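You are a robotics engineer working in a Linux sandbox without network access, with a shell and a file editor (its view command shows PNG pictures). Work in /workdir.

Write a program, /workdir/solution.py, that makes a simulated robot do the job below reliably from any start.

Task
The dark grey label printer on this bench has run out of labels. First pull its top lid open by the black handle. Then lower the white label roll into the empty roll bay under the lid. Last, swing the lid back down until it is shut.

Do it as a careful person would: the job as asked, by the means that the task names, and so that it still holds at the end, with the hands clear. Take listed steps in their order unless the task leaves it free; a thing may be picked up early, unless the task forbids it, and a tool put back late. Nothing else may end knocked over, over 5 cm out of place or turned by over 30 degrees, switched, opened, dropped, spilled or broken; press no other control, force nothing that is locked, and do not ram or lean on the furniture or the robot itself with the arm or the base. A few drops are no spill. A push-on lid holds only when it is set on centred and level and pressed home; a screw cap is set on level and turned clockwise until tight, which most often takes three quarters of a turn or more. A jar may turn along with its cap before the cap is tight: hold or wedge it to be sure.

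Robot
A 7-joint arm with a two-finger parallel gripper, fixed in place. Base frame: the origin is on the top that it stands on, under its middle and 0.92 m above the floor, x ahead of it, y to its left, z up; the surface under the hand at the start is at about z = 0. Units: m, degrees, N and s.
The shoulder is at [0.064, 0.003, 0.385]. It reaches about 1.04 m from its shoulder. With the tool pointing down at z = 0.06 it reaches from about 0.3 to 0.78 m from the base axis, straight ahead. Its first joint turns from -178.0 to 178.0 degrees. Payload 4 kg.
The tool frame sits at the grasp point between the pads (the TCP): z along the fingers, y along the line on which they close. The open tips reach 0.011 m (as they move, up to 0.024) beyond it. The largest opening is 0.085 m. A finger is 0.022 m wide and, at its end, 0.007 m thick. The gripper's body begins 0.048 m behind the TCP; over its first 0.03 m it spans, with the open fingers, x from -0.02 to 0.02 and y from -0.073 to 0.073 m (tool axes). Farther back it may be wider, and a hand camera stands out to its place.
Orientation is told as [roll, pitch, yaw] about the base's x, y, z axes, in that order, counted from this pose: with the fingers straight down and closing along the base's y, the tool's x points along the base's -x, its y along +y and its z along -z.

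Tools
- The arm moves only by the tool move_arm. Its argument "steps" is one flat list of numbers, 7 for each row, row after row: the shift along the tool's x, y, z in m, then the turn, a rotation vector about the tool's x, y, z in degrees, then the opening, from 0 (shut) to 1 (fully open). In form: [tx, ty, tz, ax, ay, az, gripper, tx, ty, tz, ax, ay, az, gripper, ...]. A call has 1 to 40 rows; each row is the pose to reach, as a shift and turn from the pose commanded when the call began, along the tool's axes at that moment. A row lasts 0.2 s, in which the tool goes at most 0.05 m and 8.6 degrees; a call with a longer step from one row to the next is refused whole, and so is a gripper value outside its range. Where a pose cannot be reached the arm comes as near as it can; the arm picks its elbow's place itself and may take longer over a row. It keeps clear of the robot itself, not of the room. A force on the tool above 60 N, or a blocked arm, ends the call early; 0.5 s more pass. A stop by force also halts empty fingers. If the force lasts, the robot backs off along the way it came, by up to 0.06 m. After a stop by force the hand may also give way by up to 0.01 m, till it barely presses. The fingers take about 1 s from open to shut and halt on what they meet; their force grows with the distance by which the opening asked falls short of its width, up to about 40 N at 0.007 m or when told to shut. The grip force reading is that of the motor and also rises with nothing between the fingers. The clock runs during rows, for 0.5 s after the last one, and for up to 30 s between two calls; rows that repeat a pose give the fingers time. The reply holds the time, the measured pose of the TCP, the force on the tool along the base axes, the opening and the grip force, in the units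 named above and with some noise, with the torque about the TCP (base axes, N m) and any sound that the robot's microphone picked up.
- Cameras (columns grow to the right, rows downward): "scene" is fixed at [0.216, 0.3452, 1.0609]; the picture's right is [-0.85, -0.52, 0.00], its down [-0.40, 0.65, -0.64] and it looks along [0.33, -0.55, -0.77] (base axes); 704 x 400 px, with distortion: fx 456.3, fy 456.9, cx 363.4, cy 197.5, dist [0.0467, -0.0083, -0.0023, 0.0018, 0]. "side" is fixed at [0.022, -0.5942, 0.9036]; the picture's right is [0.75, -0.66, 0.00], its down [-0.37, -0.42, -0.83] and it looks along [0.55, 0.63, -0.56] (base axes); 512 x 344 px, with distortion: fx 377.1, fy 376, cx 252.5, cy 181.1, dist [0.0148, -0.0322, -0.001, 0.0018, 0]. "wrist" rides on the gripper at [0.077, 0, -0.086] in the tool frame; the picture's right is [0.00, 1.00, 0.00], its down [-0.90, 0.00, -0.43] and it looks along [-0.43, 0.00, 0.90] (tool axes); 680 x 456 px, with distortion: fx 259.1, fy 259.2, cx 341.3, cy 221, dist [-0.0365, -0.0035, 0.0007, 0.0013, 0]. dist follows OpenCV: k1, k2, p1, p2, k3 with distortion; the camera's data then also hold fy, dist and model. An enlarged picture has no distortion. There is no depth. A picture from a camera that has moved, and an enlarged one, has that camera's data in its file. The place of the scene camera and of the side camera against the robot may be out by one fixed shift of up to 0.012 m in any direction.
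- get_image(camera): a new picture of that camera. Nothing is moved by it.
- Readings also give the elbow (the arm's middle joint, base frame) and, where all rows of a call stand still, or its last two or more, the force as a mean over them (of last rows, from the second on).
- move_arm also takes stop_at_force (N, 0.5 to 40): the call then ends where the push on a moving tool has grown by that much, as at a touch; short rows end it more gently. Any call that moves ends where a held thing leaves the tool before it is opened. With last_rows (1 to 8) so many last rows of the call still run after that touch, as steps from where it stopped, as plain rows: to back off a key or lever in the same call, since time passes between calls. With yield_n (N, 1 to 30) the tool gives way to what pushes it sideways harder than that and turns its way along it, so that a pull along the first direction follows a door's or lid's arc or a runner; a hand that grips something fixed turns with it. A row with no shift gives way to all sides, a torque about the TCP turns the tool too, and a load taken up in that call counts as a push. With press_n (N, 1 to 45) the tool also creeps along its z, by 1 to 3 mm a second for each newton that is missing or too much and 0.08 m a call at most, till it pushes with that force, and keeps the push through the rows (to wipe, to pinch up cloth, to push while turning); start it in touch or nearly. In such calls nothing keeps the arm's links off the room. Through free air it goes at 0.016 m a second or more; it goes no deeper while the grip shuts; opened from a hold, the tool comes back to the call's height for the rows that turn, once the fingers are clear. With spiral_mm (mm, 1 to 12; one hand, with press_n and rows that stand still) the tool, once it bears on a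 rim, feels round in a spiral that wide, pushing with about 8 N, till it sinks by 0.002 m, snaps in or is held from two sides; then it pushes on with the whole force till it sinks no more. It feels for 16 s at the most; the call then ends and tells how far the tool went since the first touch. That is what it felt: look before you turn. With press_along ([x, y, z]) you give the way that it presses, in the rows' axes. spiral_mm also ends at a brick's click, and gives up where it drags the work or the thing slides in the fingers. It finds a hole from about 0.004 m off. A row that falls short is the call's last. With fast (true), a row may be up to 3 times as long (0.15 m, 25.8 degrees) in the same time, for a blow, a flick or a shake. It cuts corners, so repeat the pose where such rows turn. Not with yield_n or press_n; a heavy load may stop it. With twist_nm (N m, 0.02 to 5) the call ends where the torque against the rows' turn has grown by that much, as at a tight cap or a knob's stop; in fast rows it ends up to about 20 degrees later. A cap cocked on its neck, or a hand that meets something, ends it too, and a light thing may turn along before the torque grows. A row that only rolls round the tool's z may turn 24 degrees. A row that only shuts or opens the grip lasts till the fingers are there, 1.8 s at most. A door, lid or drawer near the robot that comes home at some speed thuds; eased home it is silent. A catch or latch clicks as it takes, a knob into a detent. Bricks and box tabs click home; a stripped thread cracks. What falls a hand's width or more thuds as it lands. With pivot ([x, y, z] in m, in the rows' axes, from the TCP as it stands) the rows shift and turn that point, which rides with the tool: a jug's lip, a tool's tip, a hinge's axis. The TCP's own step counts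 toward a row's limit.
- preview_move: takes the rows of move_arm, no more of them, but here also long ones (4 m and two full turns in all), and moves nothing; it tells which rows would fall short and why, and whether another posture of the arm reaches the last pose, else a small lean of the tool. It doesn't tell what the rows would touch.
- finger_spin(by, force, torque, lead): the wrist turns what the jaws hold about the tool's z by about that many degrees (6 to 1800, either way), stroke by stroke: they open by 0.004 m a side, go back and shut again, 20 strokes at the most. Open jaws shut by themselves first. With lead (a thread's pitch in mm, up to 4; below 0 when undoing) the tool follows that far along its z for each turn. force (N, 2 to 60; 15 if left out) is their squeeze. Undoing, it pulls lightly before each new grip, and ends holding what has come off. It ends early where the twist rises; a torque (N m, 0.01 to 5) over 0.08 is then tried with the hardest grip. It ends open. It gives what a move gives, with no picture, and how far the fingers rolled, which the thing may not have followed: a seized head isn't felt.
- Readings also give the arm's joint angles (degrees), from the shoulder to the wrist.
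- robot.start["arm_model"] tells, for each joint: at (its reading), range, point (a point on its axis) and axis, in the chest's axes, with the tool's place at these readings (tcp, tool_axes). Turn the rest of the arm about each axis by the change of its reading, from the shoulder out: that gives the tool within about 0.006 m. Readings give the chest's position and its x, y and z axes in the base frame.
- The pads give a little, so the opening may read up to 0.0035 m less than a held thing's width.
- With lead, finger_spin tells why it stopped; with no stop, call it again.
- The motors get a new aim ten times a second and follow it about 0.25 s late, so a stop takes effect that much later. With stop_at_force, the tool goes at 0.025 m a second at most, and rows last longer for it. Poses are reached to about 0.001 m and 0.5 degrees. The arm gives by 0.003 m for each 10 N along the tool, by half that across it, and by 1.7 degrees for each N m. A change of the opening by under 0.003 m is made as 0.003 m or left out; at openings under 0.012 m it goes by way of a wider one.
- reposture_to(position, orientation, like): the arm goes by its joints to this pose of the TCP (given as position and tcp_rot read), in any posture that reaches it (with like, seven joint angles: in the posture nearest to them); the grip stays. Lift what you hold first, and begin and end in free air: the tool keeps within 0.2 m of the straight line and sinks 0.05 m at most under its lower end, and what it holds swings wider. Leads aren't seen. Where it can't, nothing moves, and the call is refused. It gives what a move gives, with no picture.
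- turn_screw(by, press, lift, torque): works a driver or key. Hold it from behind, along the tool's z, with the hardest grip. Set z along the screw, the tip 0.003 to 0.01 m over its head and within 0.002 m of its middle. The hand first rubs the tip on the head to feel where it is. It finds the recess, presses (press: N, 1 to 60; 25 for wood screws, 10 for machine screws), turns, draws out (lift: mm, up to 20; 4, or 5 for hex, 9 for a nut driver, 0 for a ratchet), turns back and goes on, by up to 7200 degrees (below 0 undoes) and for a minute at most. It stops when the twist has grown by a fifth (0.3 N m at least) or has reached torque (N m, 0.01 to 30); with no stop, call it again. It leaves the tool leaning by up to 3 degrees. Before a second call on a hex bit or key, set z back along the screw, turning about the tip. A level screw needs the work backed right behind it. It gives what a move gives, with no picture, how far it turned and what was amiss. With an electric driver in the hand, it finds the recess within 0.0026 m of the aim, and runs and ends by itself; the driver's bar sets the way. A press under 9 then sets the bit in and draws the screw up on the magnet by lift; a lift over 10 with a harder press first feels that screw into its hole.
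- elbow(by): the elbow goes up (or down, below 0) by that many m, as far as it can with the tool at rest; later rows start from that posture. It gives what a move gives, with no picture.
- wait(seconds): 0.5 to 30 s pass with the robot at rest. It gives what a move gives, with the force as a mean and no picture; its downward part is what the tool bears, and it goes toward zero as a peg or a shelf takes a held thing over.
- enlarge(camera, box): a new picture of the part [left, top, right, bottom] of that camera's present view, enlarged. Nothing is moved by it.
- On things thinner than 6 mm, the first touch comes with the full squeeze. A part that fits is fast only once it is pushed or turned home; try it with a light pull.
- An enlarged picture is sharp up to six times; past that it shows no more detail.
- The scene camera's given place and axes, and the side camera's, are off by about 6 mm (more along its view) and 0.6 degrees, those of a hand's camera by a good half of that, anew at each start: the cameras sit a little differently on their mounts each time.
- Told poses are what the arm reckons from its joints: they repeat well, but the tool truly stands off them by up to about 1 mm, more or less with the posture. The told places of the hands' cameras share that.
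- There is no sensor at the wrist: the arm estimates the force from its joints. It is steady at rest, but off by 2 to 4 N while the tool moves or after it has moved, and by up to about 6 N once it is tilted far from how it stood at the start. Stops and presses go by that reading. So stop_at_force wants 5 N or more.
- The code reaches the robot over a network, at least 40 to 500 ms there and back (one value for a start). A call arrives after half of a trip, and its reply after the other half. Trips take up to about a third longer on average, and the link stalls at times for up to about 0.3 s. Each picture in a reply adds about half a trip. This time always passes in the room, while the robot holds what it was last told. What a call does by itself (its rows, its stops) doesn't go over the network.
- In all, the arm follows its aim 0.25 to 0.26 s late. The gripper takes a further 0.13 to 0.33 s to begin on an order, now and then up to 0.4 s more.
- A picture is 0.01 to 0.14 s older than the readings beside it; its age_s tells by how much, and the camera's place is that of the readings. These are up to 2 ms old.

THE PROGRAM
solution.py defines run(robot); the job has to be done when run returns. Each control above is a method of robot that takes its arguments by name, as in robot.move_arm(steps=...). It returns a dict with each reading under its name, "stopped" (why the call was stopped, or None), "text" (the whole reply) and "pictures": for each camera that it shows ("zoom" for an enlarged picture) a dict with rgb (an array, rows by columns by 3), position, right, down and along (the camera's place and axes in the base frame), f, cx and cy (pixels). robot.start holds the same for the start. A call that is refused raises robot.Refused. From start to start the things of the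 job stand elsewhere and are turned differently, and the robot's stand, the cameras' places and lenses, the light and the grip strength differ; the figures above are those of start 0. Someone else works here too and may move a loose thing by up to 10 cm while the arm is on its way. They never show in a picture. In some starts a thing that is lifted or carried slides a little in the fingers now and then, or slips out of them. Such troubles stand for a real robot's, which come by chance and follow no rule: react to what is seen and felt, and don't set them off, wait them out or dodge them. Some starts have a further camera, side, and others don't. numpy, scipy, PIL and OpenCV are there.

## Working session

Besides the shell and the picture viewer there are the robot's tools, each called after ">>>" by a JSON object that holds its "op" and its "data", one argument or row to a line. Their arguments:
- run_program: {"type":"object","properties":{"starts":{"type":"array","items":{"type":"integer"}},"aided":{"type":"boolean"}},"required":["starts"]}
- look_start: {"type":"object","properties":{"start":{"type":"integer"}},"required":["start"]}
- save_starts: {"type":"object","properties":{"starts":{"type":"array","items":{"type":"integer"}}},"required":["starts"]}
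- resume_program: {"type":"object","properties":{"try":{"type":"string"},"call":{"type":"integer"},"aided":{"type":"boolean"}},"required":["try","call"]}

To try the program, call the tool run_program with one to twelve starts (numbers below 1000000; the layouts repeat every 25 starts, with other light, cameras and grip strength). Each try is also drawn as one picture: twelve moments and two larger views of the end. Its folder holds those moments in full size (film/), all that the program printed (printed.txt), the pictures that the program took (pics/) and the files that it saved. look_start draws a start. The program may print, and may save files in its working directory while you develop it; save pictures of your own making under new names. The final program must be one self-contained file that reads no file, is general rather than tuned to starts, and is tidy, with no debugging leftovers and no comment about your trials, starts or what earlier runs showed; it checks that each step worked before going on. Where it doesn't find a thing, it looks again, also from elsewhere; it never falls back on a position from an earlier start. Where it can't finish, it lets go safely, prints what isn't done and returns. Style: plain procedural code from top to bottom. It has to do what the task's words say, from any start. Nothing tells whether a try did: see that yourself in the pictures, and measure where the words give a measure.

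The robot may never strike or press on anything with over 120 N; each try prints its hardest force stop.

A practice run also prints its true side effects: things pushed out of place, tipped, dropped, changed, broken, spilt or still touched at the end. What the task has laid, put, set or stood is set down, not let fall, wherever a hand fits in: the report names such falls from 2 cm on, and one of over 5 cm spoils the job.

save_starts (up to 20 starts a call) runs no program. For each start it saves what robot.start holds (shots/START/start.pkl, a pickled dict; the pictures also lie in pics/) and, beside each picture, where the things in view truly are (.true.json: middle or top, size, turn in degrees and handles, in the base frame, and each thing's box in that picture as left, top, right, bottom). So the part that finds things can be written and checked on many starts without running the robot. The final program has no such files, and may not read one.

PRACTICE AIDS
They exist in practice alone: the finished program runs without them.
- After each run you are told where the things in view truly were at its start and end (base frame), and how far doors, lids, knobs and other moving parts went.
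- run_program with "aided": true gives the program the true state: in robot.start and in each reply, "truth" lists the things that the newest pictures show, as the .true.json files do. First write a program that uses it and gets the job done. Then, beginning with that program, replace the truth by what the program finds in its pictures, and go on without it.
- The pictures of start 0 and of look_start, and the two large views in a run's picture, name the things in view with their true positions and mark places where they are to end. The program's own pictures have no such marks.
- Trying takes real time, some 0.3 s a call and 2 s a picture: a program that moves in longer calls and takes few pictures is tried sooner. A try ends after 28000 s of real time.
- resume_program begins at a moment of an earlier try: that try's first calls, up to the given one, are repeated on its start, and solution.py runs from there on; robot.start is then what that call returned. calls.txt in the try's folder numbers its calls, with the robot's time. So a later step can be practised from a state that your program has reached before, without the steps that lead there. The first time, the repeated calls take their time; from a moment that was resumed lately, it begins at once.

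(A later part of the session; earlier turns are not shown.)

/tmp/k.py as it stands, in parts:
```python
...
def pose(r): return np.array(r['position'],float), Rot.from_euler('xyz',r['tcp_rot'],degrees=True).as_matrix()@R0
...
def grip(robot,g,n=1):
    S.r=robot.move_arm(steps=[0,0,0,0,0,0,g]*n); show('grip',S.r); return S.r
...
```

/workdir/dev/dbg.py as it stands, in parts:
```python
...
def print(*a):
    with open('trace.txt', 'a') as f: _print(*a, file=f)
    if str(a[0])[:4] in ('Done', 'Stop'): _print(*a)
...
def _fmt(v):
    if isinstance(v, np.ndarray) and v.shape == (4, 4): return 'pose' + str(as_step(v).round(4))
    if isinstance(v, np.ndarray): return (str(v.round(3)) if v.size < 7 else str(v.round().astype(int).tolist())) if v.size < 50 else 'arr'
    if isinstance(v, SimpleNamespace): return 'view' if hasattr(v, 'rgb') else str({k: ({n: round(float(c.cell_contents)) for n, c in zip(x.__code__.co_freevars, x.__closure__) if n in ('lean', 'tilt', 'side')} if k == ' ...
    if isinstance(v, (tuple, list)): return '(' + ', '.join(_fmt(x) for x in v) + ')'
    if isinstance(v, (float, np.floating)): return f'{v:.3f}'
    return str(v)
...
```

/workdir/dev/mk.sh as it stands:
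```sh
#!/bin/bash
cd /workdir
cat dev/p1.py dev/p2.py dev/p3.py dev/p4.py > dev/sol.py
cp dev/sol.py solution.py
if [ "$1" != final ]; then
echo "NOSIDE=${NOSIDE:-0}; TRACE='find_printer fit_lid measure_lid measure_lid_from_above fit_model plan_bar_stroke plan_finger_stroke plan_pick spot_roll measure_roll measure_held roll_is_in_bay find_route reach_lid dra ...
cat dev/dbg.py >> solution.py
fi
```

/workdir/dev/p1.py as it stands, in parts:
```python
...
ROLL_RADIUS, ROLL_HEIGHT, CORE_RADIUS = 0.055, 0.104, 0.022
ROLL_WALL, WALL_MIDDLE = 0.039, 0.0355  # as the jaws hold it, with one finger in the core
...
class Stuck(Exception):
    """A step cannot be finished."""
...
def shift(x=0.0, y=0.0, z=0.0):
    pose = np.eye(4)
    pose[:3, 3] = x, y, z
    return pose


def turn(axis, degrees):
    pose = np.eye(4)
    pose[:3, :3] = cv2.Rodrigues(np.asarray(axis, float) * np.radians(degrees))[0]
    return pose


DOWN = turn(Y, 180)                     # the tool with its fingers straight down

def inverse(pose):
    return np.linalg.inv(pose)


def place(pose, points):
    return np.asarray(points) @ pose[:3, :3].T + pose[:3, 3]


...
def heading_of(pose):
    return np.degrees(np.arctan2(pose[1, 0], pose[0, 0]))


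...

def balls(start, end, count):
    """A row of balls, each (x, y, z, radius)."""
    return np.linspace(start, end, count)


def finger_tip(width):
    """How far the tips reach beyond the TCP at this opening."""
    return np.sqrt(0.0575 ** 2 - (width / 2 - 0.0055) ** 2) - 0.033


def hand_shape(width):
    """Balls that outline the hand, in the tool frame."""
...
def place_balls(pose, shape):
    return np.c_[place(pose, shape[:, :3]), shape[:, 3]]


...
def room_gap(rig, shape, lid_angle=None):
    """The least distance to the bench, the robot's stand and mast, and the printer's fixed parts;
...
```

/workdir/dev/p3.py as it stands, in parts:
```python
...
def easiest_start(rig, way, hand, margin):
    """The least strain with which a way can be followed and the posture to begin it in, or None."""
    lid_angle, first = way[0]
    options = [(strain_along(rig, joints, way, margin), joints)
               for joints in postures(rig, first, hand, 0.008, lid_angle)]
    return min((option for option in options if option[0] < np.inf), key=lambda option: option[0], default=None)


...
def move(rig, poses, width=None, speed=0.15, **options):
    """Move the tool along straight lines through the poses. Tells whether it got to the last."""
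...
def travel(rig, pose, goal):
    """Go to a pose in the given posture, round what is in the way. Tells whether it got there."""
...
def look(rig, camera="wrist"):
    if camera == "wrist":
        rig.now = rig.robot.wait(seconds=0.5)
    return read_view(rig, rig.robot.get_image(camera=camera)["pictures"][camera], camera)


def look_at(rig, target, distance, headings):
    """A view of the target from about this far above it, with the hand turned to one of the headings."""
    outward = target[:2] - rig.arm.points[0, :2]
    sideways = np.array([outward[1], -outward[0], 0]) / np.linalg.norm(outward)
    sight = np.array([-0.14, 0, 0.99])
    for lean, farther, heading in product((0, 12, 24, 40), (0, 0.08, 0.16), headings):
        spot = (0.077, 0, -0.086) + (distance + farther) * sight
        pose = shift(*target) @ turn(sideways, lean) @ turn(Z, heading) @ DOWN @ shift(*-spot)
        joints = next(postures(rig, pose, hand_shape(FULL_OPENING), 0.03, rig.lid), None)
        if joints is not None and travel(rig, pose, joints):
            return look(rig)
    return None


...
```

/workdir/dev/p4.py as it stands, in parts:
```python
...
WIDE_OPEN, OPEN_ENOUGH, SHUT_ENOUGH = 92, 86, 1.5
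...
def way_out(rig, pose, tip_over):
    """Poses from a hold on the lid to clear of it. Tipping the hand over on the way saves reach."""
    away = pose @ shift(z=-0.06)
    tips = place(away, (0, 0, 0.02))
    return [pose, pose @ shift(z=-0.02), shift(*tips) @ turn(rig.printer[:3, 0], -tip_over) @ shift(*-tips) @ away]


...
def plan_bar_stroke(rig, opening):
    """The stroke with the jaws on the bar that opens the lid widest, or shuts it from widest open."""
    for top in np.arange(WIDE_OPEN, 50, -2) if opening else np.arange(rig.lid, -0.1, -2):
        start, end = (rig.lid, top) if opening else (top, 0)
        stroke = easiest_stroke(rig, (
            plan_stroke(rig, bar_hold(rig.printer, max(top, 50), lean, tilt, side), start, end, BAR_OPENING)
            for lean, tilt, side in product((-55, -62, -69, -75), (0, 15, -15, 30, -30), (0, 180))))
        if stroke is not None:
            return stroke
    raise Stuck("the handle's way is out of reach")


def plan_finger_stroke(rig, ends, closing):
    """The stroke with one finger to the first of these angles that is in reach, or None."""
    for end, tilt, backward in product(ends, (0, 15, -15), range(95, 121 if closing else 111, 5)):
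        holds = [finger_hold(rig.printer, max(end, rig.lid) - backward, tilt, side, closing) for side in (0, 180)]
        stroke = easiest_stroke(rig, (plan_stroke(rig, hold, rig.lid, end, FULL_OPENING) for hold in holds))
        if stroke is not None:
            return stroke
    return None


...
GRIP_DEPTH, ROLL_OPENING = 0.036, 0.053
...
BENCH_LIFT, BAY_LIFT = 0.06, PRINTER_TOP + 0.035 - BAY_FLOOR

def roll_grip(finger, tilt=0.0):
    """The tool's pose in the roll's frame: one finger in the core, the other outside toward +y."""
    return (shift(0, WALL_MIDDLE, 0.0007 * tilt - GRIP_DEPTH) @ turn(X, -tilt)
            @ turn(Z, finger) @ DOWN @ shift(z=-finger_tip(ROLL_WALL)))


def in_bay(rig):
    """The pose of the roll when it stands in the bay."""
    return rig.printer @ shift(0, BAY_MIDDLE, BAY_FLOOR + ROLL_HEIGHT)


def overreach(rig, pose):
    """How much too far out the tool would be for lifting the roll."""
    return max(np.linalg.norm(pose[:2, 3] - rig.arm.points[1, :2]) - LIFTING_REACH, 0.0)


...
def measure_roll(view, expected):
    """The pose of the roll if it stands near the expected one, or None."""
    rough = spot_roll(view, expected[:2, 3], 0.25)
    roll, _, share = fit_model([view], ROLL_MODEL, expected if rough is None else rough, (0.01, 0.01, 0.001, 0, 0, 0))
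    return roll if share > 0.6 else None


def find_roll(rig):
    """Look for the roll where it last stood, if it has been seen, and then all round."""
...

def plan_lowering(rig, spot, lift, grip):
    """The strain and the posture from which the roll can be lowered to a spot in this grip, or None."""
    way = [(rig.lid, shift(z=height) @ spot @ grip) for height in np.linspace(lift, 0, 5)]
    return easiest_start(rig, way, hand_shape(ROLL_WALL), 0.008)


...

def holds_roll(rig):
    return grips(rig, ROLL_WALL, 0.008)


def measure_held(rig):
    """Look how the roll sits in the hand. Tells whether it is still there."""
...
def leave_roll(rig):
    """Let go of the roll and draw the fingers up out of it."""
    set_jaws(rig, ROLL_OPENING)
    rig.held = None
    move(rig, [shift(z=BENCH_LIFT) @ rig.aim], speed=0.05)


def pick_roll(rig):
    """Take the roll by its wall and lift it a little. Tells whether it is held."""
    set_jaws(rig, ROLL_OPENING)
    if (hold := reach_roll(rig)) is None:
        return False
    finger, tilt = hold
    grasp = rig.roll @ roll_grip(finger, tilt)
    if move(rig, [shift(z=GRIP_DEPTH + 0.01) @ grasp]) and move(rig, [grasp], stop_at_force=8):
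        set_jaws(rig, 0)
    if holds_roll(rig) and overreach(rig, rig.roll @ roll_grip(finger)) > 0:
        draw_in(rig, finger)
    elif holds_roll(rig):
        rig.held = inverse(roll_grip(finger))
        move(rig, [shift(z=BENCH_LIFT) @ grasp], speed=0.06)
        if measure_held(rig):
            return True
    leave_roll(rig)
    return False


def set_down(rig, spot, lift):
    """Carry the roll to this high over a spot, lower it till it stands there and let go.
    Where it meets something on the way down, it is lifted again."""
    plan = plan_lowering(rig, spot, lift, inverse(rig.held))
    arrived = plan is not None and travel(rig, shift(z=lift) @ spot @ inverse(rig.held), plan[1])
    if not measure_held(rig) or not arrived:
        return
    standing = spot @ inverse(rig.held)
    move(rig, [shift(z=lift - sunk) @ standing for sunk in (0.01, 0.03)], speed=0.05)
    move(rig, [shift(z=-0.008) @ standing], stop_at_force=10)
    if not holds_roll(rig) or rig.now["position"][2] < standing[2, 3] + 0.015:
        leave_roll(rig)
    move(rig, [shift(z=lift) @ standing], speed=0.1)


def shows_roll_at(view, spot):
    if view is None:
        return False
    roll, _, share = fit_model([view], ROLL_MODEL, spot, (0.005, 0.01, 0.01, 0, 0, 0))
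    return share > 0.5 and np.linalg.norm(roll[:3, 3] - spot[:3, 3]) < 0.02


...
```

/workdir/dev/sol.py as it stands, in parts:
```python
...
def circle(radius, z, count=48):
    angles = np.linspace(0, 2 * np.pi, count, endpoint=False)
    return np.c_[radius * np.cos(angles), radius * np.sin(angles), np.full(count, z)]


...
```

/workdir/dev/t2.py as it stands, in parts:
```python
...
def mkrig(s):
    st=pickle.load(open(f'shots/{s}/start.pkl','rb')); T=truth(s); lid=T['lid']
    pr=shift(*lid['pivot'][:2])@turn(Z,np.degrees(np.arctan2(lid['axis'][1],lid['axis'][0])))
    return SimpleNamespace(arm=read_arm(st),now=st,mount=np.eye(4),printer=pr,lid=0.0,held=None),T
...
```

View /workdir/pics/hand.png

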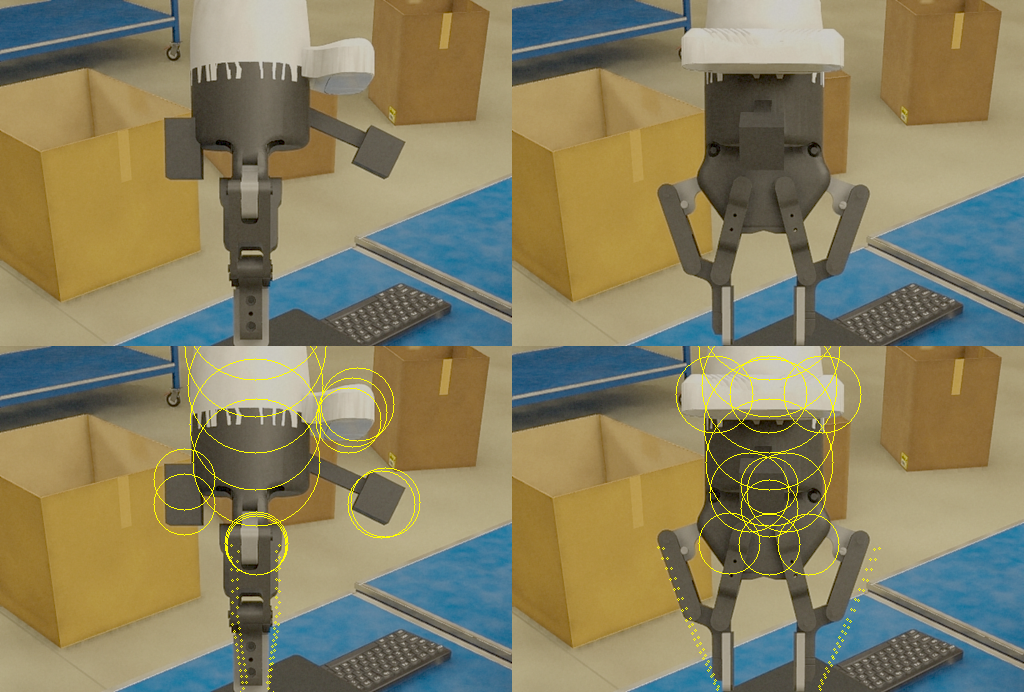

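```bash
cd /workdir; mkdir -p dev/v2; cp dev/p[1-4].py dev/v2/; python3 - <<'EOF'
def sub(s,a,b):
    assert s.count(a)==1,(s.count(a),a)
    return s.replace(a,b)
p='dev/p1.py'; s=open(p).read()
s=sub(s,'''DOWN = turn(Y, 180) ''','''def turn_about(point, axis, degrees):
    return shift(*point) @ turn(axis, degrees) @ shift(*np.negative(point))


DOWN = turn(Y, 180) ''')
s=sub(s,'''def balls(start, end, count):''','''def tipping_axis(arm, point):
    """The level axis about which a turn tips an upright thing at this point toward the shoulder."""
    axis = np.cross(point - arm.points[1], Z)
    return axis / np.linalg.norm(axis)


def balls(start, end, count):''')
open(p,'w').write(s)

p='dev/p3.py'; s=open(p).read()
s=sub(s,'''    outward = target[:2] - rig.arm.points[0, :2]
    sideways = np.array([outward[1], -outward[0], 0]) / np.linalg.norm(outward)
    sight = np.array([-0.14, 0, 0.99])
''','''    sideways, sight = tipping_axis(rig.arm, target), np.array([-0.14, 0, 0.99])
''')
open(p,'w').write(s)

p='dev/p4.py'; s=open(p).read()
s=sub(s,'''    tips = place(away, (0, 0, 0.02))
    return [pose, pose @ shift(z=-0.02), shift(*tips) @ turn(rig.printer[:3, 0], -tip_over) @ shift(*-tips) @ away]
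''','''    tips = place(away, (0, 0, 0.02))
    return [pose, pose @ shift(z=-0.02), turn_about(tips, rig.printer[:3, 0], -tip_over) @ away]
''')
s=sub(s,'''    for top in np.arange(WIDE_OPEN, 50, -2) if opening else np.arange(rig.lid, -0.1, -2):
''','''    tops = np.arange(WIDE_OPEN, 50, -2) if opening else np.arange(rig.lid, -0.1, -2)
    for top, tilts in product(tops, [(0, 15, -15, 30, -30), (38, -38, 45, -45)]):
''')
s=sub(s,"(0, 15, -15, 30, -30), (0, 180))))","tilts, (0, 180))))")
s=sub(s,"product(ends, (0, 15, -15), range(95","product(ends, (0, 15, -15, 30, -30), range(95")

s=sub(s,s[s.index("def roll_grip(finger"):s.index("def in_bay(rig)")],'''def roll_grip(finger, slant):
    """The tool's pose in the roll's frame: one finger in the core, the other outside toward +y.

    A hand that slants along the wall reaches farther. It grips less deep, to clear the bay's rim.
    """
    return (shift(0, WALL_MIDDLE - 0.00013 * slant, 0.0004 * slant - GRIP_DEPTH) @ turn(Z, finger) @ DOWN
            @ turn_about((0, 0, -0.015), Y, slant) @ shift(z=-finger_tip(ROLL_WALL)))


def tilted(grip, tilt):
    """A grip with the hand tilted outward over the wall, for a roll too far off to take upright."""
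    return shift(z=0.0007 * tilt) @ turn_about(place(grip, (0, 0, finger_tip(ROLL_WALL))), X, -tilt) @ grip


''')
s=sub(s,s[s.index("def plan_lowering(rig"):s.index("def holds_roll(rig)")],'''def way_down(rig, spot, lift, tip):
    """Poses of the roll from this high over a spot down to it: tipped toward the robot at first,
    which saves reach, and upright from half way on."""
    foot = place(spot, (0, 0, -ROLL_HEIGHT))
    return [shift(z=share * lift) @ turn_about(foot, tipping_axis(rig.arm, foot), tip * max(2 * share - 1, 0)) @ spot
            for share in (1, 0.95, 0.85, 0.5, 0.25, 0)]


def plan_lowering(rig, spot, lift, grip):
    """How to lower the roll to a spot in this grip, or None if the arm can't."""
    plans = []
    for tip in (0, 5, 10):
        way = way_down(rig, spot, lift, tip)
        best = easiest_start(rig, [(rig.lid, pose @ grip) for pose in way], hand_shape(ROLL_WALL), 0.008)
        if best is not None:
            plans.append(SimpleNamespace(way=way, grip=grip, strain=best[0] + 2 * tip, joints=best[1]))
    return min(plans, key=lambda plan: plan.strain, default=None)


def bay_lowerings(rig):
    """Plans for lowering the roll into the bay with either finger in its core; upright grips if they reach."""
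    for slant in (0, 15):
        plans = [plan_lowering(rig, in_bay(rig), BAY_LIFT, roll_grip(finger, slant)) for finger in (0, 180)]
        if any(plans):
            return list(filter(None, plans))
    raise Stuck("the bay is out of reach")


def plan_pick(rig, roll):
    """The turned roll frame, the grip, its tilt and the posture with which to take the roll."""
    hand, lowerings = hand_shape(ROLL_OPENING), bay_lowerings(rig)
    for tilt in (0, 6, 12, 18, 25, 32):
        options = []
        for heading, lowering in product(range(0, 360, 15), lowerings):
            turned = roll @ turn(Z, heading)
            way = [(rig.lid, shift(z=height) @ turned @ tilted(lowering.grip, tilt)) for height in (BENCH_LIFT, 0.03, 0)]
            gap = min(room_gap(rig, place_balls(pose, hand), rig.lid) for _, pose in way)
            if gap > 0.006 and (plan := easiest_start(rig, way, hand, 0.008)) is not None:
                cost = (plan[0] + lowering.strain + 0.05 * abs(plan[1][6]) - 2000 * min(gap, 0.04)
                        + 5000 * overreach(rig, turned @ lowering.grip))
                options.append((cost, turned, lowering.grip, tilt, plan[1]))
        if options:
            return min(options, key=lambda option: option[0])[1:]
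    raise Stuck("the roll is out of reach")


def reach_roll(rig):
    """Bring the open jaws over the roll, following it if it has been moved. Gives the grip and tilt, or None."""
    roll = find_roll(rig)
    for _ in range(4):
        rig.roll, grip, tilt, joints = plan_pick(rig, roll)
        if not travel(rig, shift(z=BENCH_LIFT) @ rig.roll @ tilted(grip, tilt), joints):
            return None
        roll = measure_roll(look(rig), rig.roll)
        if roll is None:
            return None
        if np.linalg.norm(roll[:3, 3] - rig.roll[:3, 3]) < 0.008:
            rig.roll[:3, 3] = roll[:3, 3]
            return grip, tilt
    return None


def draw_in(rig, grip):
    """Slide the gripped roll over the bench to where the arm can lift it."""
    upright = rig.roll @ grip
    inward = np.r_[rig.arm.points[1, :2] - upright[:2, 3], 0]
    inward *= (overreach(rig, upright) + 0.015) / np.linalg.norm(inward)
    for swing in (0, 25, -25, 45, -45):
        nearer = shift(*place(turn(Z, swing), inward) / np.cos(np.radians(swing))) @ rig.roll
        if room_gap(rig, place_balls(nearer, np.c_[circle(ROLL_RADIUS, 0), np.zeros(48)])) > 0.015:
            rig.roll = nearer
            move(rig, [shift(z=rig.aim[2, 3] - upright[2, 3]) @ nearer @ grip], stop_at_force=20)
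            return


''')
s=sub(s,'''    finger, tilt = hold
    grasp = rig.roll @ roll_grip(finger, tilt)
''','''    grip, tilt = hold
    grasp = rig.roll @ tilted(grip, tilt)
''')
s=sub(s,'''overreach(rig, rig.roll @ roll_grip(finger)) > 0:
        draw_in(rig, finger)''','''overreach(rig, rig.roll @ grip) > 0:
        draw_in(rig, grip)''')
s=sub(s,"rig.held = inverse(roll_grip(finger))","rig.held = inverse(grip)")
s=sub(s,s[s.index("    plan = plan_lowering(rig, spot, lift, inverse(rig.held))"):s.index("def shows_roll_at")],'''    plan = plan_lowering(rig, spot, lift, inverse(rig.held))
    arrived = plan is not None and travel(rig, plan.way[0] @ plan.grip, plan.joints)
    if not measure_held(rig) or not arrived:
        return
    way = [pose @ inverse(rig.held) for pose in plan.way]
    move(rig, way[1:3], speed=0.05)
    move(rig, way[3:-1] + [shift(z=-0.008) @ way[-1]], stop_at_force=10)
    if not holds_roll(rig) or rig.aim[2, 3] < way[-1][2, 3] + 0.015:
        leave_roll(rig)
    move(rig, [pose for pose in way[::-1] if pose[2, 3] > rig.aim[2, 3]], speed=0.1)


''')
open(p,'w').write(s)
EOF
dev/mk.sh final
cat > dev/sweep.py <<'EOF'
import sys,os; sys.path.insert(0,'dev')
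from t2 import *
from multiprocessing import Pool
def D(k):
    d={n:(round(float(c.cell_contents))) for n,c in zip(k.hold.__code__.co_freevars,k.hold.__closure__) if n in('lean','tilt','side')}
    return f"{k.start:.0f}>{k.end:.0f} l{d['lean']} t{d['tilt']} s{d['side']} x{k.strain:.0f}"
def whole(rig,roll=None):
    out=[]; t=time.time()
    try:
        sw=plan_bar_stroke(rig,True); out.append('bar '+D(sw)); rig.lid=sw.end
        if rig.lid<86:
            sw=plan_finger_stroke(rig,np.arange(92,rig.lid+3,-2),False)
            if sw is None: out.append('NOFINGER')
            else: out.append('fin '+D(sw)); rig.lid=sw.end
        if rig.lid<70: raise Stuck('lid')
        L=bay_lowerings(rig); b=min(L,key=lambda p:p.strain)
        out.append(f"low slant{np.degrees(np.arccos(-b.grip[2,2].clip(-1,1))):.0f} tip{np.degrees(np.arccos(b.way[0][2,2].clip(-1,1))):.0f} x{b.strain:.0f} n{len(L)}")
        if roll is not None:
            r=plan_pick(rig,shift(*roll[:2],0.104)); out.append(f"pick h{heading_of(r[0]):.0f} t{r[2]}")
        sw=plan_bar_stroke(rig,False)
        if sw.start!=rig.lid:
            sw=plan_finger_stroke(rig,[sw.start-6],True)
            if sw is None: raise Stuck('no closing finger')
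            out.append('fin '+D(sw)); rig.lid=sw.end; sw=plan_bar_stroke(rig,False)
        out.append('bar '+D(sw))
    except Stuck as e: out.append('STUCK '+str(e))
    return ' | '.join(out)+f' [{time.time()-t:.0f}s]'
def one(s):
    rig,T=mkrig(s); return f'{s} '+whole(rig,T['roll']['centre'] if 'roll' in T else None)
def synth(a):
    x,y,h=a; rig,T=mkrig(0); sh=rig.arm.points[1]
    rig.printer=shift(*sh[:2])@turn(Z,h)@shift(-x,-y)
    return f'{a} d{np.hypot(x,y-0.128):.2f} '+whole(rig)
if __name__=='__main__':
    if sys.argv[1]=='synth':
        for l in Pool(2).imap(synth,eval(sys.argv[2])): print(l,flush=True)
    else:
        for l in Pool(2).imap(one,list(map(int,sys.argv[1:]))): print(l,flush=True)
EOF
nproc; OMP_NUM_THREADS=1 python3 dev/sweep.py 14 0 1 2 3 4 5 6 8 11 12 13 17 18 22 23
```

```text
2
14 bar 0>92 l-62 t-45 s180 x29 | low slant15 tip5 x10 n1 | pick h-45 t0 | bar 92>0 l-62 t-45 s180 x26 [1s]
0 bar 0>92 l-62 t-30 s180 x13 | low slant0 tip0 x0 n2 | pick h60 t0 | bar 92>0 l-69 t-30 s180 x12 [1s]
1 bar 0>92 l-69 t-30 s180 x11 | low slant0 tip0 x0 n2 | pick h-105 t0 | bar 92>0 l-69 t-30 s180 x12 [1s]
2 bar 0>92 l-62 t-38 s180 x38 | low slant0 tip0 x0 n2 | pick h-75 t0 | bar 92>0 l-62 t-38 s180 x44 [2s]
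3 bar 0>70 l-75 t0 s180 x31 | fin 70>92 l-8 t0 s180 x22 | low slant0 tip0 x0 n2 | pick h-165 t0 | fin 92>64 l-13 t0 s180 x26 | bar 64>0 l-69 t30 s180 x19 [4s]
4 bar 0>88 l-62 t-45 s180 x41 | low slant0 tip0 x0 n2 | pick h-15 t0 | bar 88>0 l-62 t-45 s180 x23 [2s]
5 bar 0>70 l-75 t0 s180 x24 | fin 70>92 l-8 t0 s180 x11 | low slant0 tip0 x0 n2 | pick h150 t0 | fin 92>64 l-8 t0 s180 x24 | bar 64>0 l-75 t15 s180 x14 [5s]
6 bar 0>72 l-62 t-45 s0 x61 | fin 72>92 l-13 t0 s0 x36 | low slant0 tip0 x0 n2 | pick h0 t12 | fin 92>66 l-13 t0 s0 x7 | bar 66>0 l-69 t-15 s0 x24 [3s]
8 bar 0>92 l-55 t-30 s180 x13 | low slant0 tip0 x0 n2 | pick h-30 t0 | bar 92>0 l-69 t-30 s180 x8 [3s]
11 bar 0>66 l-75 t-15 s180 x14 | fin 66>92 l-18 t0 s180 x18 | low slant0 tip0 x0 n2 | pick h90 t6 | fin 92>60 l-23 t0 s180 x5 | bar 60>0 l-75 t-15 s180 x5 [3s]
12 bar 0>92 l-69 t-30 s180 x6 | low slant0 tip0 x0 n2 | pick h-75 t0 | bar 92>0 l-69 t-30 s180 x8 [2s]
13 bar 0>92 l-55 t-30 s180 x13 | low slant0 tip5 x10 n2 | pick h45 t0 | bar 92>0 l-69 t-30 s180 x11 [2s]
17 bar 0>66 l-75 t0 s180 x18 | fin 66>92 l-13 t0 s180 x41 | low slant0 tip0 x0 n2 | pick h0 t0 | fin 92>60 l-18 t0 s180 x24 | bar 60>0 l-75 t0 s180 x9 [4s]
18 bar 0>92 l-75 t-15 s180 x2 | low slant0 tip0 x0 n2 | pick h75 t0 | bar 92>0 l-75 t-15 s180 x3 [3s]
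22 bar 0>92 l-69 t-30 s180 x8 | low slant0 tip0 x0 n2 | pick h45 t0 | bar 92>0 l-69 t-30 s180 x6 [2s]
23 bar 0>92 l-62 t-38 s180 x38 | low slant0 tip0 x0 n2 | pick h-105 t0 | bar 92>0 l-62 t-38 s180 x44 [2s]
```

```bash
cd /workdir; sed -i "s/plan_pick spot_roll/plan_pick plan_lowering spot_roll/" dev/mk.sh; python3 - <<'EOF'
p='dev/dbg.py'; s=open(p).read()
s=s.replace("if k == 'hold' else _fmt(x))","if k == 'hold' else _fmt(x[0] if k == 'way' else x))")
open(p,'w').write(s)
EOF
dev/mk.sh; OMP_NUM_THREADS=1 python3 dev/sweep.py synth "[(x,y,h) for x in (-0.66,-0.70,-0.74,-0.78,-0.81) for y,h in ((0.02,0),(0.22,45),(0.37,45),(0.5,45))]"
```

```text
(-0.66, 0.02, 0) d0.67 bar 0>92 l-55 t-30 s180 x12 | low slant0 tip5 x13 n2 | bar 92>0 l-69 t-30 s180 x11 [1s]
(-0.66, 0.22, 45) d0.67 bar 0>92 l-62 t-38 s180 x13 | low slant0 tip5 x10 n2 | bar 92>0 l-62 t-38 s180 x12 [1s]
(-0.66, 0.37, 45) d0.70 bar 0>84 l-62 t-45 s180 x45 | fin 84>92 l-3 t-30 s180 x28 | low slant0 tip10 x39 n2 | fin 92>78 l-8 t-30 s180 x28 | bar 78>0 l-62 t-45 s180 x20 [2s]
(-0.66, 0.5, 45) d0.76 bar 0>68 l-62 t-45 s180 x43 | fin 68>88 l-22 t-30 s180 x11 | low slant15 tip5 x10 n1 | fin 88>62 l-22 t-30 s180 x28 | bar 62>0 l-62 t-45 s180 x5 [2s]
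(-0.7, 0.02, 0) d0.71 bar 0>92 l-55 t-30 s180 x12 | low slant15 tip0 x0 n1 | bar 92>0 l-69 t-30 s180 x12 [1s]
(-0.7, 0.22, 45) d0.71 bar 0>92 l-62 t-38 s180 x28 | low slant15 tip0 x0 n1 | bar 92>0 l-62 t-45 s180 x23 [1s]
(-0.7, 0.37, 45) d0.74 bar 0>80 l-62 t-45 s180 x56 | fin 80>92 l-13 t-30 s180 x27 | low slant15 tip5 x10 n1 | fin 92>74 l-18 t-30 s180 x16 | bar 74>0 l-62 t-45 s180 x22 [1s]
(-0.7, 0.5, 45) d0.79 bar 0>64 l-62 t-45 s180 x46 | fin 64>84 l-26 t-30 s180 x40 | STUCK the bay is out of reach [1s]
(-0.74, 0.02, 0) d0.75 bar 0>92 l-55 t-30 s180 x22 | low slant15 tip5 x10 n1 | bar 92>0 l-55 t-30 s180 x17 [1s]
(-0.74, 0.22, 45) d0.75 bar 0>92 l-55 t-45 s180 x25 | low slant15 tip5 x10 n1 | bar 92>0 l-62 t-45 s180 x20 [1s]
(-0.74, 0.37, 45) d0.78 bar 0>72 l-62 t-45 s180 x30 | fin 72>88 l-22 t-30 s180 x27 | low slant15 tip5 x29 n1 | fin 88>66 l-27 t-30 s180 x20 | bar 66>0 l-62 t-45 s180 x19 [2s]
(-0.74, 0.5, 45) d0.83 bar 0>58 l-62 t-45 s180 x34 | fin 58>76 l-34 t-30 s180 x13 | STUCK the bay is out of reach [1s]
(-0.78, 0.02, 0) d0.79 bar 0>92 l-55 t-38 s180 x12 | STUCK the bay is out of reach [0s]
(-0.78, 0.22, 45) d0.79 bar 0>86 l-62 t-45 s180 x29 | STUCK the bay is out of reach [1s]
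(-0.78, 0.37, 45) d0.82 bar 0>66 l-62 t-45 s180 x39 | fin 66>78 l-32 t-30 s180 x20 | STUCK the bay is out of reach [1s]
(-0.78, 0.5, 45) d0.86 bar 0>52 l-62 t-45 s180 x21 | fin 52>70 l-40 t-30 s180 x31 | STUCK the bay is out of reach [1s]
(-0.81, 0.02, 0) d0.82 bar 0>92 l-62 t-45 s180 x12 | STUCK the bay is out of reach [1s]
(-0.81, 0.22, 45) d0.82 bar 0>76 l-62 t-45 s180 x25 | NOFINGER | STUCK the bay is out of reach [1s]
(-0.81, 0.37, 45) d0.85 bar 0>60 l-62 t-45 s180 x36 | fin 60>70 l-40 t-30 s180 x24 | STUCK the bay is out of reach [1s]
(-0.81, 0.5, 45) d0.89 STUCK the handle's way is out of reach [1s]
```

>>> {"op": "run_program", "data": {
  "starts": [14,39,2,4,6,13],
  "aided": true
}}

```text
start 14: the program ran to its end; ended at 130 s after 66 calls; force stops 0; side effects: none; picture: runs/029_start14/film.png
truly, at the start (base frame, m): invoice label printer lid middle [0.657, 0.474, 0.261], turned to -0.0 degrees (shut 0.0, open 100.0); label roll middle [0.395, 0.136, 0.052], turned -39.0 degrees
truly, at the end (base frame, m): invoice label printer lid middle [0.752, 0.38, 0.41], turned to 91.0 degrees (shut 0.0, open 100.0); label roll middle [0.395, 0.136, 0.052], turned -35.0 degrees
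truly, parts that move: invoice label printer lid turns from 0 (shut) to 100 (open) degrees: -0 at the start, -0 to 91 on the way, 91 at the end; invoice label printer print button slides from 0 (shut) to 4 (open) mm: -0 at the start, -0 to -0 on the way, -0 at the end; invoice label printer power switch turns from 0 (shut) to 90 (open) degrees: -0 at the start, -0 to -0 on the way, -0 at the end
Stopped: the roll did not get into the bay. Not done: put the roll in the bay, shut the lid.

start 39: the program ran to its end; ended at 129 s after 68 calls; force stops 0; side effects: none; picture: runs/029_start39/film.png
truly, at the start (base frame, m): invoice label printer lid middle [0.657, 0.474, 0.261], turned to -0.0 degrees (shut 0.0, open 100.0); label roll middle [0.395, 0.136, 0.052], turned -39.0 degrees
truly, at the end (base frame, m): invoice label printer lid middle [0.752, 0.38, 0.41], turned to 90.8 degrees (shut 0.0, open 100.0); label roll middle [0.395, 0.136, 0.052], turned -36.0 degrees
truly, parts that move: invoice label printer lid turns from 0 (shut) to 100 (open) degrees: -0 at the start, -0 to 90.8 on the way, 90.8 at the end; invoice label printer print button slides from 0 (shut) to 4 (open) mm: -0 at the start, -0 to -0 on the way, -0 at the end; invoice label printer power switch turns from 0 (shut) to 90 (open) degrees: -0 at the start, -0 to -0 on the way, -0 at the end
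Stopped: the roll did not get into the bay. Not done: put the roll in the bay, shut the lid.

start 2: the program ran to its end; ended at 181 s after 70 calls; force stops 0; side effects: none; picture: runs/029_start2/film.png
truly, at the start (base frame, m): invoice label printer lid middle [0.587, 0.191, 0.261], turned to -0.0 degrees (shut 0.0, open 100.0); label roll middle [0.324, 0.058, 0.052], turned -71.0 degrees
truly, at the end (base frame, m): invoice label printer lid middle [0.587, 0.191, 0.261], turned to -0.0 degrees (shut 0.0, open 100.0); label roll middle [0.595, 0.184, 0.142], turned 50.0 degrees
truly, parts that move: invoice label printer lid turns from 0 (shut) to 100 (open) degrees: -0 at the start, -0 to 91.6 on the way, -0 at the end
Done: the roll stands in the bay and the lid is shut.

start 4: the program ran to its end; ended at 159 s after 66 calls; force stops 0; side effects: none; picture: runs/029_start4/film.png
truly, at the start (base frame, m): invoice label printer lid middle [0.657, 0.191, 0.261], turned to -0.0 degrees (shut 0.0, open 100.0); label roll middle [0.515, -0.106, 0.052], turned 125.0 degrees
truly, at the end (base frame, m): invoice label printer lid middle [0.657, 0.191, 0.261], turned to -0.0 degrees (shut 0.0, open 100.0); label roll middle [0.666, 0.182, 0.142], turned -174.0 degrees
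truly, parts that move: invoice label printer lid turns from 0 (shut) to 100 (open) degrees: -0 at the start, -0 to 87.4 on the way, -0 at the end
Done: the roll stands in the bay and the lid is shut.

start 6: the program ran to its end; ended at 231 s after 97 calls; force stops 0; side effects: none; picture: runs/029_start6/film.png
truly, at the start (base frame, m): invoice label printer lid middle [0.516, -0.233, 0.261], turned to -0.0 degrees (shut 0.0, open 100.0); label roll middle [0.008, -0.814, 0.052], turned -9.0 degrees
truly, at the end (base frame, m): invoice label printer lid middle [0.516, -0.233, 0.261], turned to 0.0 degrees (shut 0.0, open 100.0); label roll middle [0.523, -0.242, 0.142], turned -6.0 degrees
truly, parts that move: invoice label printer lid turns from 0 (shut) to 100 (open) degrees: -0 at the start, -0 to 90.5 on the way, 0 at the end
Done: the roll stands in the bay and the lid is shut.

start 13: the program ran to its end; ended at 160 s after 65 calls; force stops 0; side effects: none; picture: runs/029_start13/film.png
truly, at the start (base frame, m): invoice label printer lid middle [0.7, 0.07, 0.261], turned to -0.0 degrees (shut 0.0, open 100.0); label roll middle [0.381, 0.289, 0.052], turned -71.0 degrees
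truly, at the end (base frame, m): invoice label printer lid middle [0.7, 0.07, 0.261], turned to -0.0 degrees (shut 0.0, open 100.0); label roll middle [0.702, 0.06, 0.142], turned -114.0 degrees
truly, parts that move: invoice label printer lid turns from 0 (shut) to 100 (open) degrees: -0 at the start, -0 to 90.9 on the way, -0 at the end; invoice label printer print button slides from 0 (shut) to 4 (open) mm: -0 at the start, -0 to -0 on the way, -0 at the end; invoice label printer power switch turns from 0 (shut) to 90 (open) degrees: -0 at the start, -0 to -0 on the way, -0 at the end
Done: the roll stands in the bay and the lid is shut.
```

```bash
cd /workdir; python3 dev/sum.py 'runs/029*'; for s in 14 39; do grep -v "^# fit_lid" runs/029_start$s/trace.txt | sed -n '/plan_bar_stroke/,$p' | cut -c1-250 | head -48; echo; done
```

```text
029_start2 | P err 0.6,1.3,0.1,0.12° | lid 91.5:91.7(0.88) | lid -0.0:0.0(0.65,hi) | grip -15 -14 -15 -15 -15 -15 -14 -15 | sh .00 .96 .95 .93 .77
029_start4 | P err -0.6,0.3,0.9,-0.01° | lid 87.4:87.4(0.88) | lid -0.0:0.0(0.78,hi) | grip -13 -12 -12 -12 -13 -12 -13 -12 | sh .00 .95 .91 .91 .80
029_start6 | P err -0.4,2.4,-0.5,0.58° | lid 71.5:71.5(0.64) | lid 90.5:90.7(0.66) | drawn | lid 63.6:63.7(0.82) | lid -0.0:0.0(0.66,hi) | grip -5 -2 -14 -14 -14 -14 -14 -14 -14 | sh .00 .99 .00 .98 .90 .92 .80
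029_start13 | P err 5.4,2.5,0.5,0.48° | lid 90.9:91.0(0.75) | lid -0.0:0.0(0.80,hi) | grip -15 -15 -15 -14/5° -15/3° -14 | sh .00 .93 .95 .97 .92
029_start14 | P err -0.1,1.0,0.1,-0.02° | lid 91.0:91.2(0.71) | Stopped: the roll did not get into the bay. Not done: put the roll in the bay, shut the lid. | grip -7 -8/8° -7 -6 -7 -7 | sh .00 .98 .83 .83 .83 .84 .83 .83 .83 .83 .84 .85
029_start39 | STOP@1  the arm was blocked (arm near the robot | STOP@2  the arm was blocked (forearm on the rob | STOP@3  the arm was blocked (arm near the robot | P err 1.3,0.9,0.3,0.05° | lid 90.8:90.7(0.80) | Stopped: the roll did not get into the bay. Not done: put the roll in the bay, shut the lid. | grip -7/7° -7/6° -8 -7 -8 | sh .00 .99 .90 .92 .92 .92 .92 .92 .92 .92 .92 .92
# plan_bar_stroke -> {'hold': {'lean': -62, 'side': 180, 'tilt': -45}, 'width': '0.021', 'start': '0.000', 'end': '92', 'tip_over': '0', 'strain': '29.340', 'joints': '[91, 45, 50, 89, 6, 16, -11]'}
15 move_a t41.6 p[0.5896, 0.4517, 0.4549] r[18.3, -15.8, -7.6] F[1.5, 0.5, -0.7] op0.0205/0.1 q[39, 38, -2, 49, 0, 69, 134]
# find_route -> [[82, 41, 44, 78, 7, 26, -4], [91, 45, 50, 89, 6, 16, -11]]
16 repost t46.1 p[0.5917, 0.5008, 0.3987] r[34.9, -2.6, -66.5] F[1.1, -0.1, -1.0] op0.0205/0.2 q[61, 39, 22, 63, 3, 48, 66]
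17 repost t50.6 p[0.5752, 0.5351, 0.4145] r[39.2, 37.8, -108.6] F[1.7, -0.4, -0.9] op0.0205/0.0 q[82, 41, 44, 78, 7, 26, -4]
18 repost t52.1 p[0.5248, 0.5353, 0.3437] r[39.3, 37.8, -108.5] F[1.6, -0.3, -0.4] op0.0205/0.0 q[91, 45, 50, 89, 7, 16, -13]
19 move_a t55.5 p[0.5702, 0.5498, 0.3074] r[39.2, 37.8, -108.6] F[0.7, 0.0, 0.2] op0.0205/0.0 q[84, 51, 45, 83, 6, 14, -12]
# reach_lid -> True
20 move_a t57.0 p[0.5705, 0.5496, 0.3074] r[39.2, 37.8, -108.6] F[1.6, -0.1, -0.1] op0.0099/34.2 q[84, 51, 45, 83, 6, 14, -12]
21 move_a t65.9 p[0.7779, 0.3419, 0.5292] r[-39.6, 37.4, -161.9] F[0.4, 2.5, 0.1] op0.0099/33.4 q[9, 58, -8, 11, -37, 82, 16] TRUE lid 90.9
22 move_a t67.2 p[0.7807, 0.3391, 0.526] r[-39.5, 37.9, -161.8] F[1.0, 0.1, -1.1] op0.0205/0.1 q[8, 58, -8, 14, -37, 80, 18] TRUE lid 91.0
23 move_a t69.8 p[0.7627, 0.2967, 0.564] r[-38.9, 37.9, -161.5] F[0.8, -0.1, -1.2] op0.0205/0.0 q[5, 53, -9, 16, -38, 84, 18]
# measure_lid -> True
#   lidnow 91.2
26 move_a t73.1 p[0.7627, 0.297, 0.5636] r[-38.9, 37.9, -161.4] F[0.8, 0.0, -1.2] op0.0538/0.0 q[5, 53, -9, 16, -37, 84, 18]
# spot_roll -> pose[0.392 0.136 0.104 0.    0.    0.   ]
# find_route -> [[-4, 15, 0, 75, 0, 90, 9], [21, 13, 0, 122, 0, 46, 9]]
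28 repost t76.1 p[0.6639, 0.1391, 0.5127] r[-17.9, 18.1, -163.9] F[0.4, 0.0, -1.1] op0.0538/0.1 q[1, 34, -4, 45, -19, 87, 14]
29 repost t78.3 p[0.482, -0.0283, 0.4818] r[0.0, -0.1, -175.1] F[0.2, 0.6, -0.2] op0.0538/0.0 q[-3, 15, 2, 75, 0, 90, 9]
30 repost t80.4 p[0.4468, 0.0597, 0.3649] r[0.1, 0.0, -162.5] F[0.9, 0.0, -0.6] op0.0538/0.2 q[8, 14, -1, 98, 0, 68, 8]
31 repost t82.5 p[0.3552, 0.1151, 0.2651] r[0.2, -0.1, -150.1] F[-0.7, 1.1, 0.4] op0.0538/0.0 q[19, 13, -2, 122, 1, 46, 7]
# spot_roll -> pose[0.39  0.138 0.104 0.    0.    0.   ]
# share roll 1.00
# measure_roll -> pose[0.3947 0.1359 0.1041 0.     0.     0.    ]
# plan_lowering -> None
# plan_lowering -> None
# plan_lowering -> None
# plan_lowering -> {'way': 'pose[ 0.6582  0.4609  0.4087  1.3671 -4.9452 44.9538]', 'grip': 'pose[ -0.002    0.0335  -0.0075 178.4601  -0.      23.4947]', 'strain': '10.104', 'joints': '[39, 53, 0, 28, -1, 79, 6]'}
# plan_pick -> (pose[  0.3947   0.1359   0.1041   0.       0.     -45.    ], pose[ -0.002    0.0335  -0.0075 178.4601  -0.      23.4947], 0, [36, 33, 0, 120, 33, 28, -110])
# find_route -> ([36, 33, 0, 120, 33, 28, -110])
34 repost t91.7 p[0.417, 0.1603, 0.1569] r[0.2, 15.0, 135.3] F[-0.2, -0.4, 0.2] op0.0538/0.2 q[37, 33, 2, 120, 30, 28, -108]
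# spot_roll -> None
# share roll 0.98
# measure_roll -> pose[  0.3949   0.1348   0.1034   0.       0.     -45.    ]
37 move_a t94.4 p[0.4168, 0.16, 0.1417] r[0.2, 15.0, 135.3] F[0.1, -0.3, -0.9] op0.0538/0.1 q[38, 35, 4, 121, 32, 25, -109]
38 move_a t96.9 p[0.4167, 0.1593, 0.0965] r[0.2, 15.0, 135.3] F[0.2, 0.0, -0.2] op0.0538/0.0 q[42, 42, 9, 122, 34, 17, -112]
39 move_a t99.0 p[0.4173, 0.1609, 0.0966] r[-0.3, 14.6, 134.8] F[-0.5, 2.0, 2.9] op0.0419/32.5 q[41, 42, 8, 122, 33, 16, -112] TRUE roll ([0.395, 0.136, 0.052], 0, -38.0)
40 move_a t100.8 p[0.4171, 0.1595, 0.156] r[-0.2, 14.9, 135.0] F[0.5, 0.1, -7.2] op0.039/31.2 q[37, 33, 2, 121, 32, 27, -109] TRUE roll ([0.398, 0.129, 0.112], 8, -35.0)
# share roll 0.83
# measure_held -> True
#   held pose[  0.0034   0.0353  -0.0054 -11.2042   1.3179 179.5354]
# plan_lowering -> None
# share roll 0.83
# measure_held -> True
#   held pose[  0.0035   0.0354  -0.0053 -11.1373   1.2972 179.5402]
# plan_lowering -> None
# share roll 0.83
# measure_held -> True

# plan_bar_stroke -> {'hold': {'lean': -62, 'side': 180, 'tilt': -45}, 'width': '0.021', 'start': '0.000', 'end': '92', 'tip_over': '0', 'strain': '33.927', 'joints': '[91, 45, 50, 89, 5, 16, -11]'}
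18 move_a t44.7 p[0.5906, 0.4714, 0.4551] r[18.3, -15.8, -6.6] F[1.5, 1.6, 2.3] op0.0207/0.0 q[40, 40, -2, 44, 0, 72, 134] {'stops so far': 3}
# find_route -> [[82, 41, 44, 78, 6, 26, -4], [91, 45, 50, 89, 5, 16, -11]]
19 repost t49.2 p[0.5903, 0.5145, 0.3992] r[35.0, -2.7, -65.2] F[-0.6, 1.0, 2.6] op0.0207/0.0 q[61, 40, 21, 61, 2, 49, 66] {'stops so far': 3}
20 repost t53.6 p[0.577, 0.5343, 0.4143] r[39.2, 37.9, -108.5] F[1.4, 0.6, 3.0] op0.0207/0.1 q[82, 41, 44, 78, 5, 26, -3] {'stops so far': 3}
21 repost t55.0 p[0.5264, 0.5342, 0.3437] r[39.3, 38.0, -108.4] F[1.1, -0.3, 2.4] op0.0207/0.1 q[91, 45, 50, 89, 6, 16, -12] {'stops so far': 3}
22 move_a t58.3 p[0.5712, 0.5498, 0.3072] r[39.2, 37.9, -108.5] F[0.9, -1.0, 3.9] op0.0207/0.0 q[84, 51, 45, 83, 4, 14, -11] {'stops so far': 3}
# reach_lid -> True
23 move_a t59.8 p[0.5711, 0.5499, 0.3075] r[39.2, 37.9, -108.5] F[0.5, -1.2, 4.4] op0.01/30.9 q[84, 51, 45, 83, 4, 14, -11] {'stops so far': 3}
24 move_a t68.5 p[0.778, 0.3426, 0.5299] r[-39.5, 37.4, -161.5] F[-0.6, 4.3, 4.1] op0.01/30.9 q[9, 59, -7, 8, -38, 84, 16] {'stops so far': 3} TRUE lid 90.8
25 move_a t70.2 p[0.778, 0.3426, 0.5298] r[-39.6, 37.3, -161.7] F[-0.1, 1.0, 0.0] op0.0207/0.0 q[9, 59, -7, 9, -38, 83, 15] {'stops so far': 3}
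26 move_a t72.5 p[0.7625, 0.2986, 0.5639] r[-38.1, 38.1, -160.8] F[1.5, 0.8, 2.3] op0.0207/0.1 q[5, 53, -8, 15, -38, 84, 18] {'stops so far': 3}
# measure_lid -> True
#   lidnow 90.7
29 move_a t75.6 p[0.7624, 0.2988, 0.5643] r[-38.1, 38.1, -160.8] F[0.8, 2.2, 1.6] op0.0536/0.0 q[5, 53, -8, 15, -38, 85, 18] {'stops so far': 3}
# spot_roll -> pose[0.404 0.144 0.104 0.    0.    0.   ]
# find_route -> [[-3, 15, 0, 75, 0, 90, 8], [22, 14, 0, 119, 0, 46, 8]]
31 repost t78.5 p[0.664, 0.1416, 0.5144] r[-17.8, 18.1, -164.3] F[0.3, 1.3, 1.7] op0.0536/0.1 q[1, 34, -3, 45, -19, 87, 13] {'stops so far': 3}
32 repost t80.7 p[0.4818, -0.0242, 0.4823] r[-0.1, 0.2, -175.0] F[0.3, 0.9, 2.3] op0.0536/0.1 q[-3, 15, 1, 75, 0, 90, 9] {'stops so far': 3}
33 repost t83.7 p[0.3671, 0.1229, 0.2655] r[0.1, 0.0, -150.1] F[0.6, 0.0, 1.6] op0.0536/0.0 q[21, 14, -1, 120, 0, 46, 8] {'stops so far': 3}
# spot_roll -> pose[0.39  0.142 0.104 0.    0.    0.   ]
# share roll 1.00
# measure_roll -> pose[0.3941 0.136  0.104  0.     0.     0.    ]
# plan_lowering -> None
# plan_lowering -> None
# plan_lowering -> None
# plan_lowering -> {'way': 'pose[ 0.6596  0.4607  0.4089  1.3575 -4.9483 45.0247]', 'grip': 'pose[ -0.002    0.0335  -0.0075 178.4601  -0.      23.4947]', 'strain': '10.107', 'joints': '[39, 53, 0, 27, -1, 80, 6]'}
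# plan_pick -> (pose[  0.3941   0.136    0.104    0.       0.     -45.    ], pose[ -0.002    0.0335  -0.0075 178.4601  -0.      23.4947], 0, [36, 33, 0, 120, 33, 28, -110])
# find_route -> ([36, 33, 0, 120, 33, 28, -110])
36 repost t92.6 p[0.4167, 0.161, 0.1567] r[0.2, 14.9, 135.0] F[0.0, -0.4, 2.3] op0.0536/0.0 q[37, 33, 2, 120, 30, 28, -108] {'stops so far': 3}
# spot_roll -> None
# share roll 0.99
# measure_roll -> pose[  0.3952   0.1361   0.1037   0.       0.     -45.    ]
39 move_a t95.1 p[0.4175, 0.1614, 0.1422] r[0.3, 14.9, 135.1] F[0.6, 0.8, 0.5] op0.0536/0.0 q[38, 35, 3, 120, 31, 25, -109] {'stops so far': 3}
40 move_a t97.7 p[0.4171, 0.1608, 0.0963] r[0.3, 14.9, 135.0] F[-1.3, -0.7, 3.1] op0.0536/0.0 q[41, 42, 8, 121, 33, 17, -112] {'stops so far': 3}
41 move_a t99.5 p[0.4166, 0.1612, 0.0966] r[-0.1, 14.8, 134.9] F[-1.1, 0.6, 4.0] op0.042/29.6 q[42, 42, 8, 122, 34, 16, -113] {'stops so far': 3}
42 move_a t101.3 p[0.4172, 0.161, 0.1566] r[-0.3, 15.1, 135.1] F[0.2, 0.0, -3.8] op0.0399/30.4 q[37, 33, 2, 121, 32, 27, -109] {'stops so far': 3} TRUE roll ([0.398, 0.132, 0.112], 7, -36.0)
# share roll 0.90
# measure_held -> True
#   held pose[   0.0021    0.0343   -0.005    12.9358    1.0746 -179.441 ]
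# plan_lowering -> None
45 wait {'stops so far': 3} TRUE roll ([0.398, 0.132, 0.112], 6, -36.0)
# share roll 0.92
# measure_held -> True
#   held pose[   0.0023    0.0344   -0.0048   12.8899    0.9396 -179.4511]
# plan_lowering -> None
# share roll 0.92
# measure_held -> True
```

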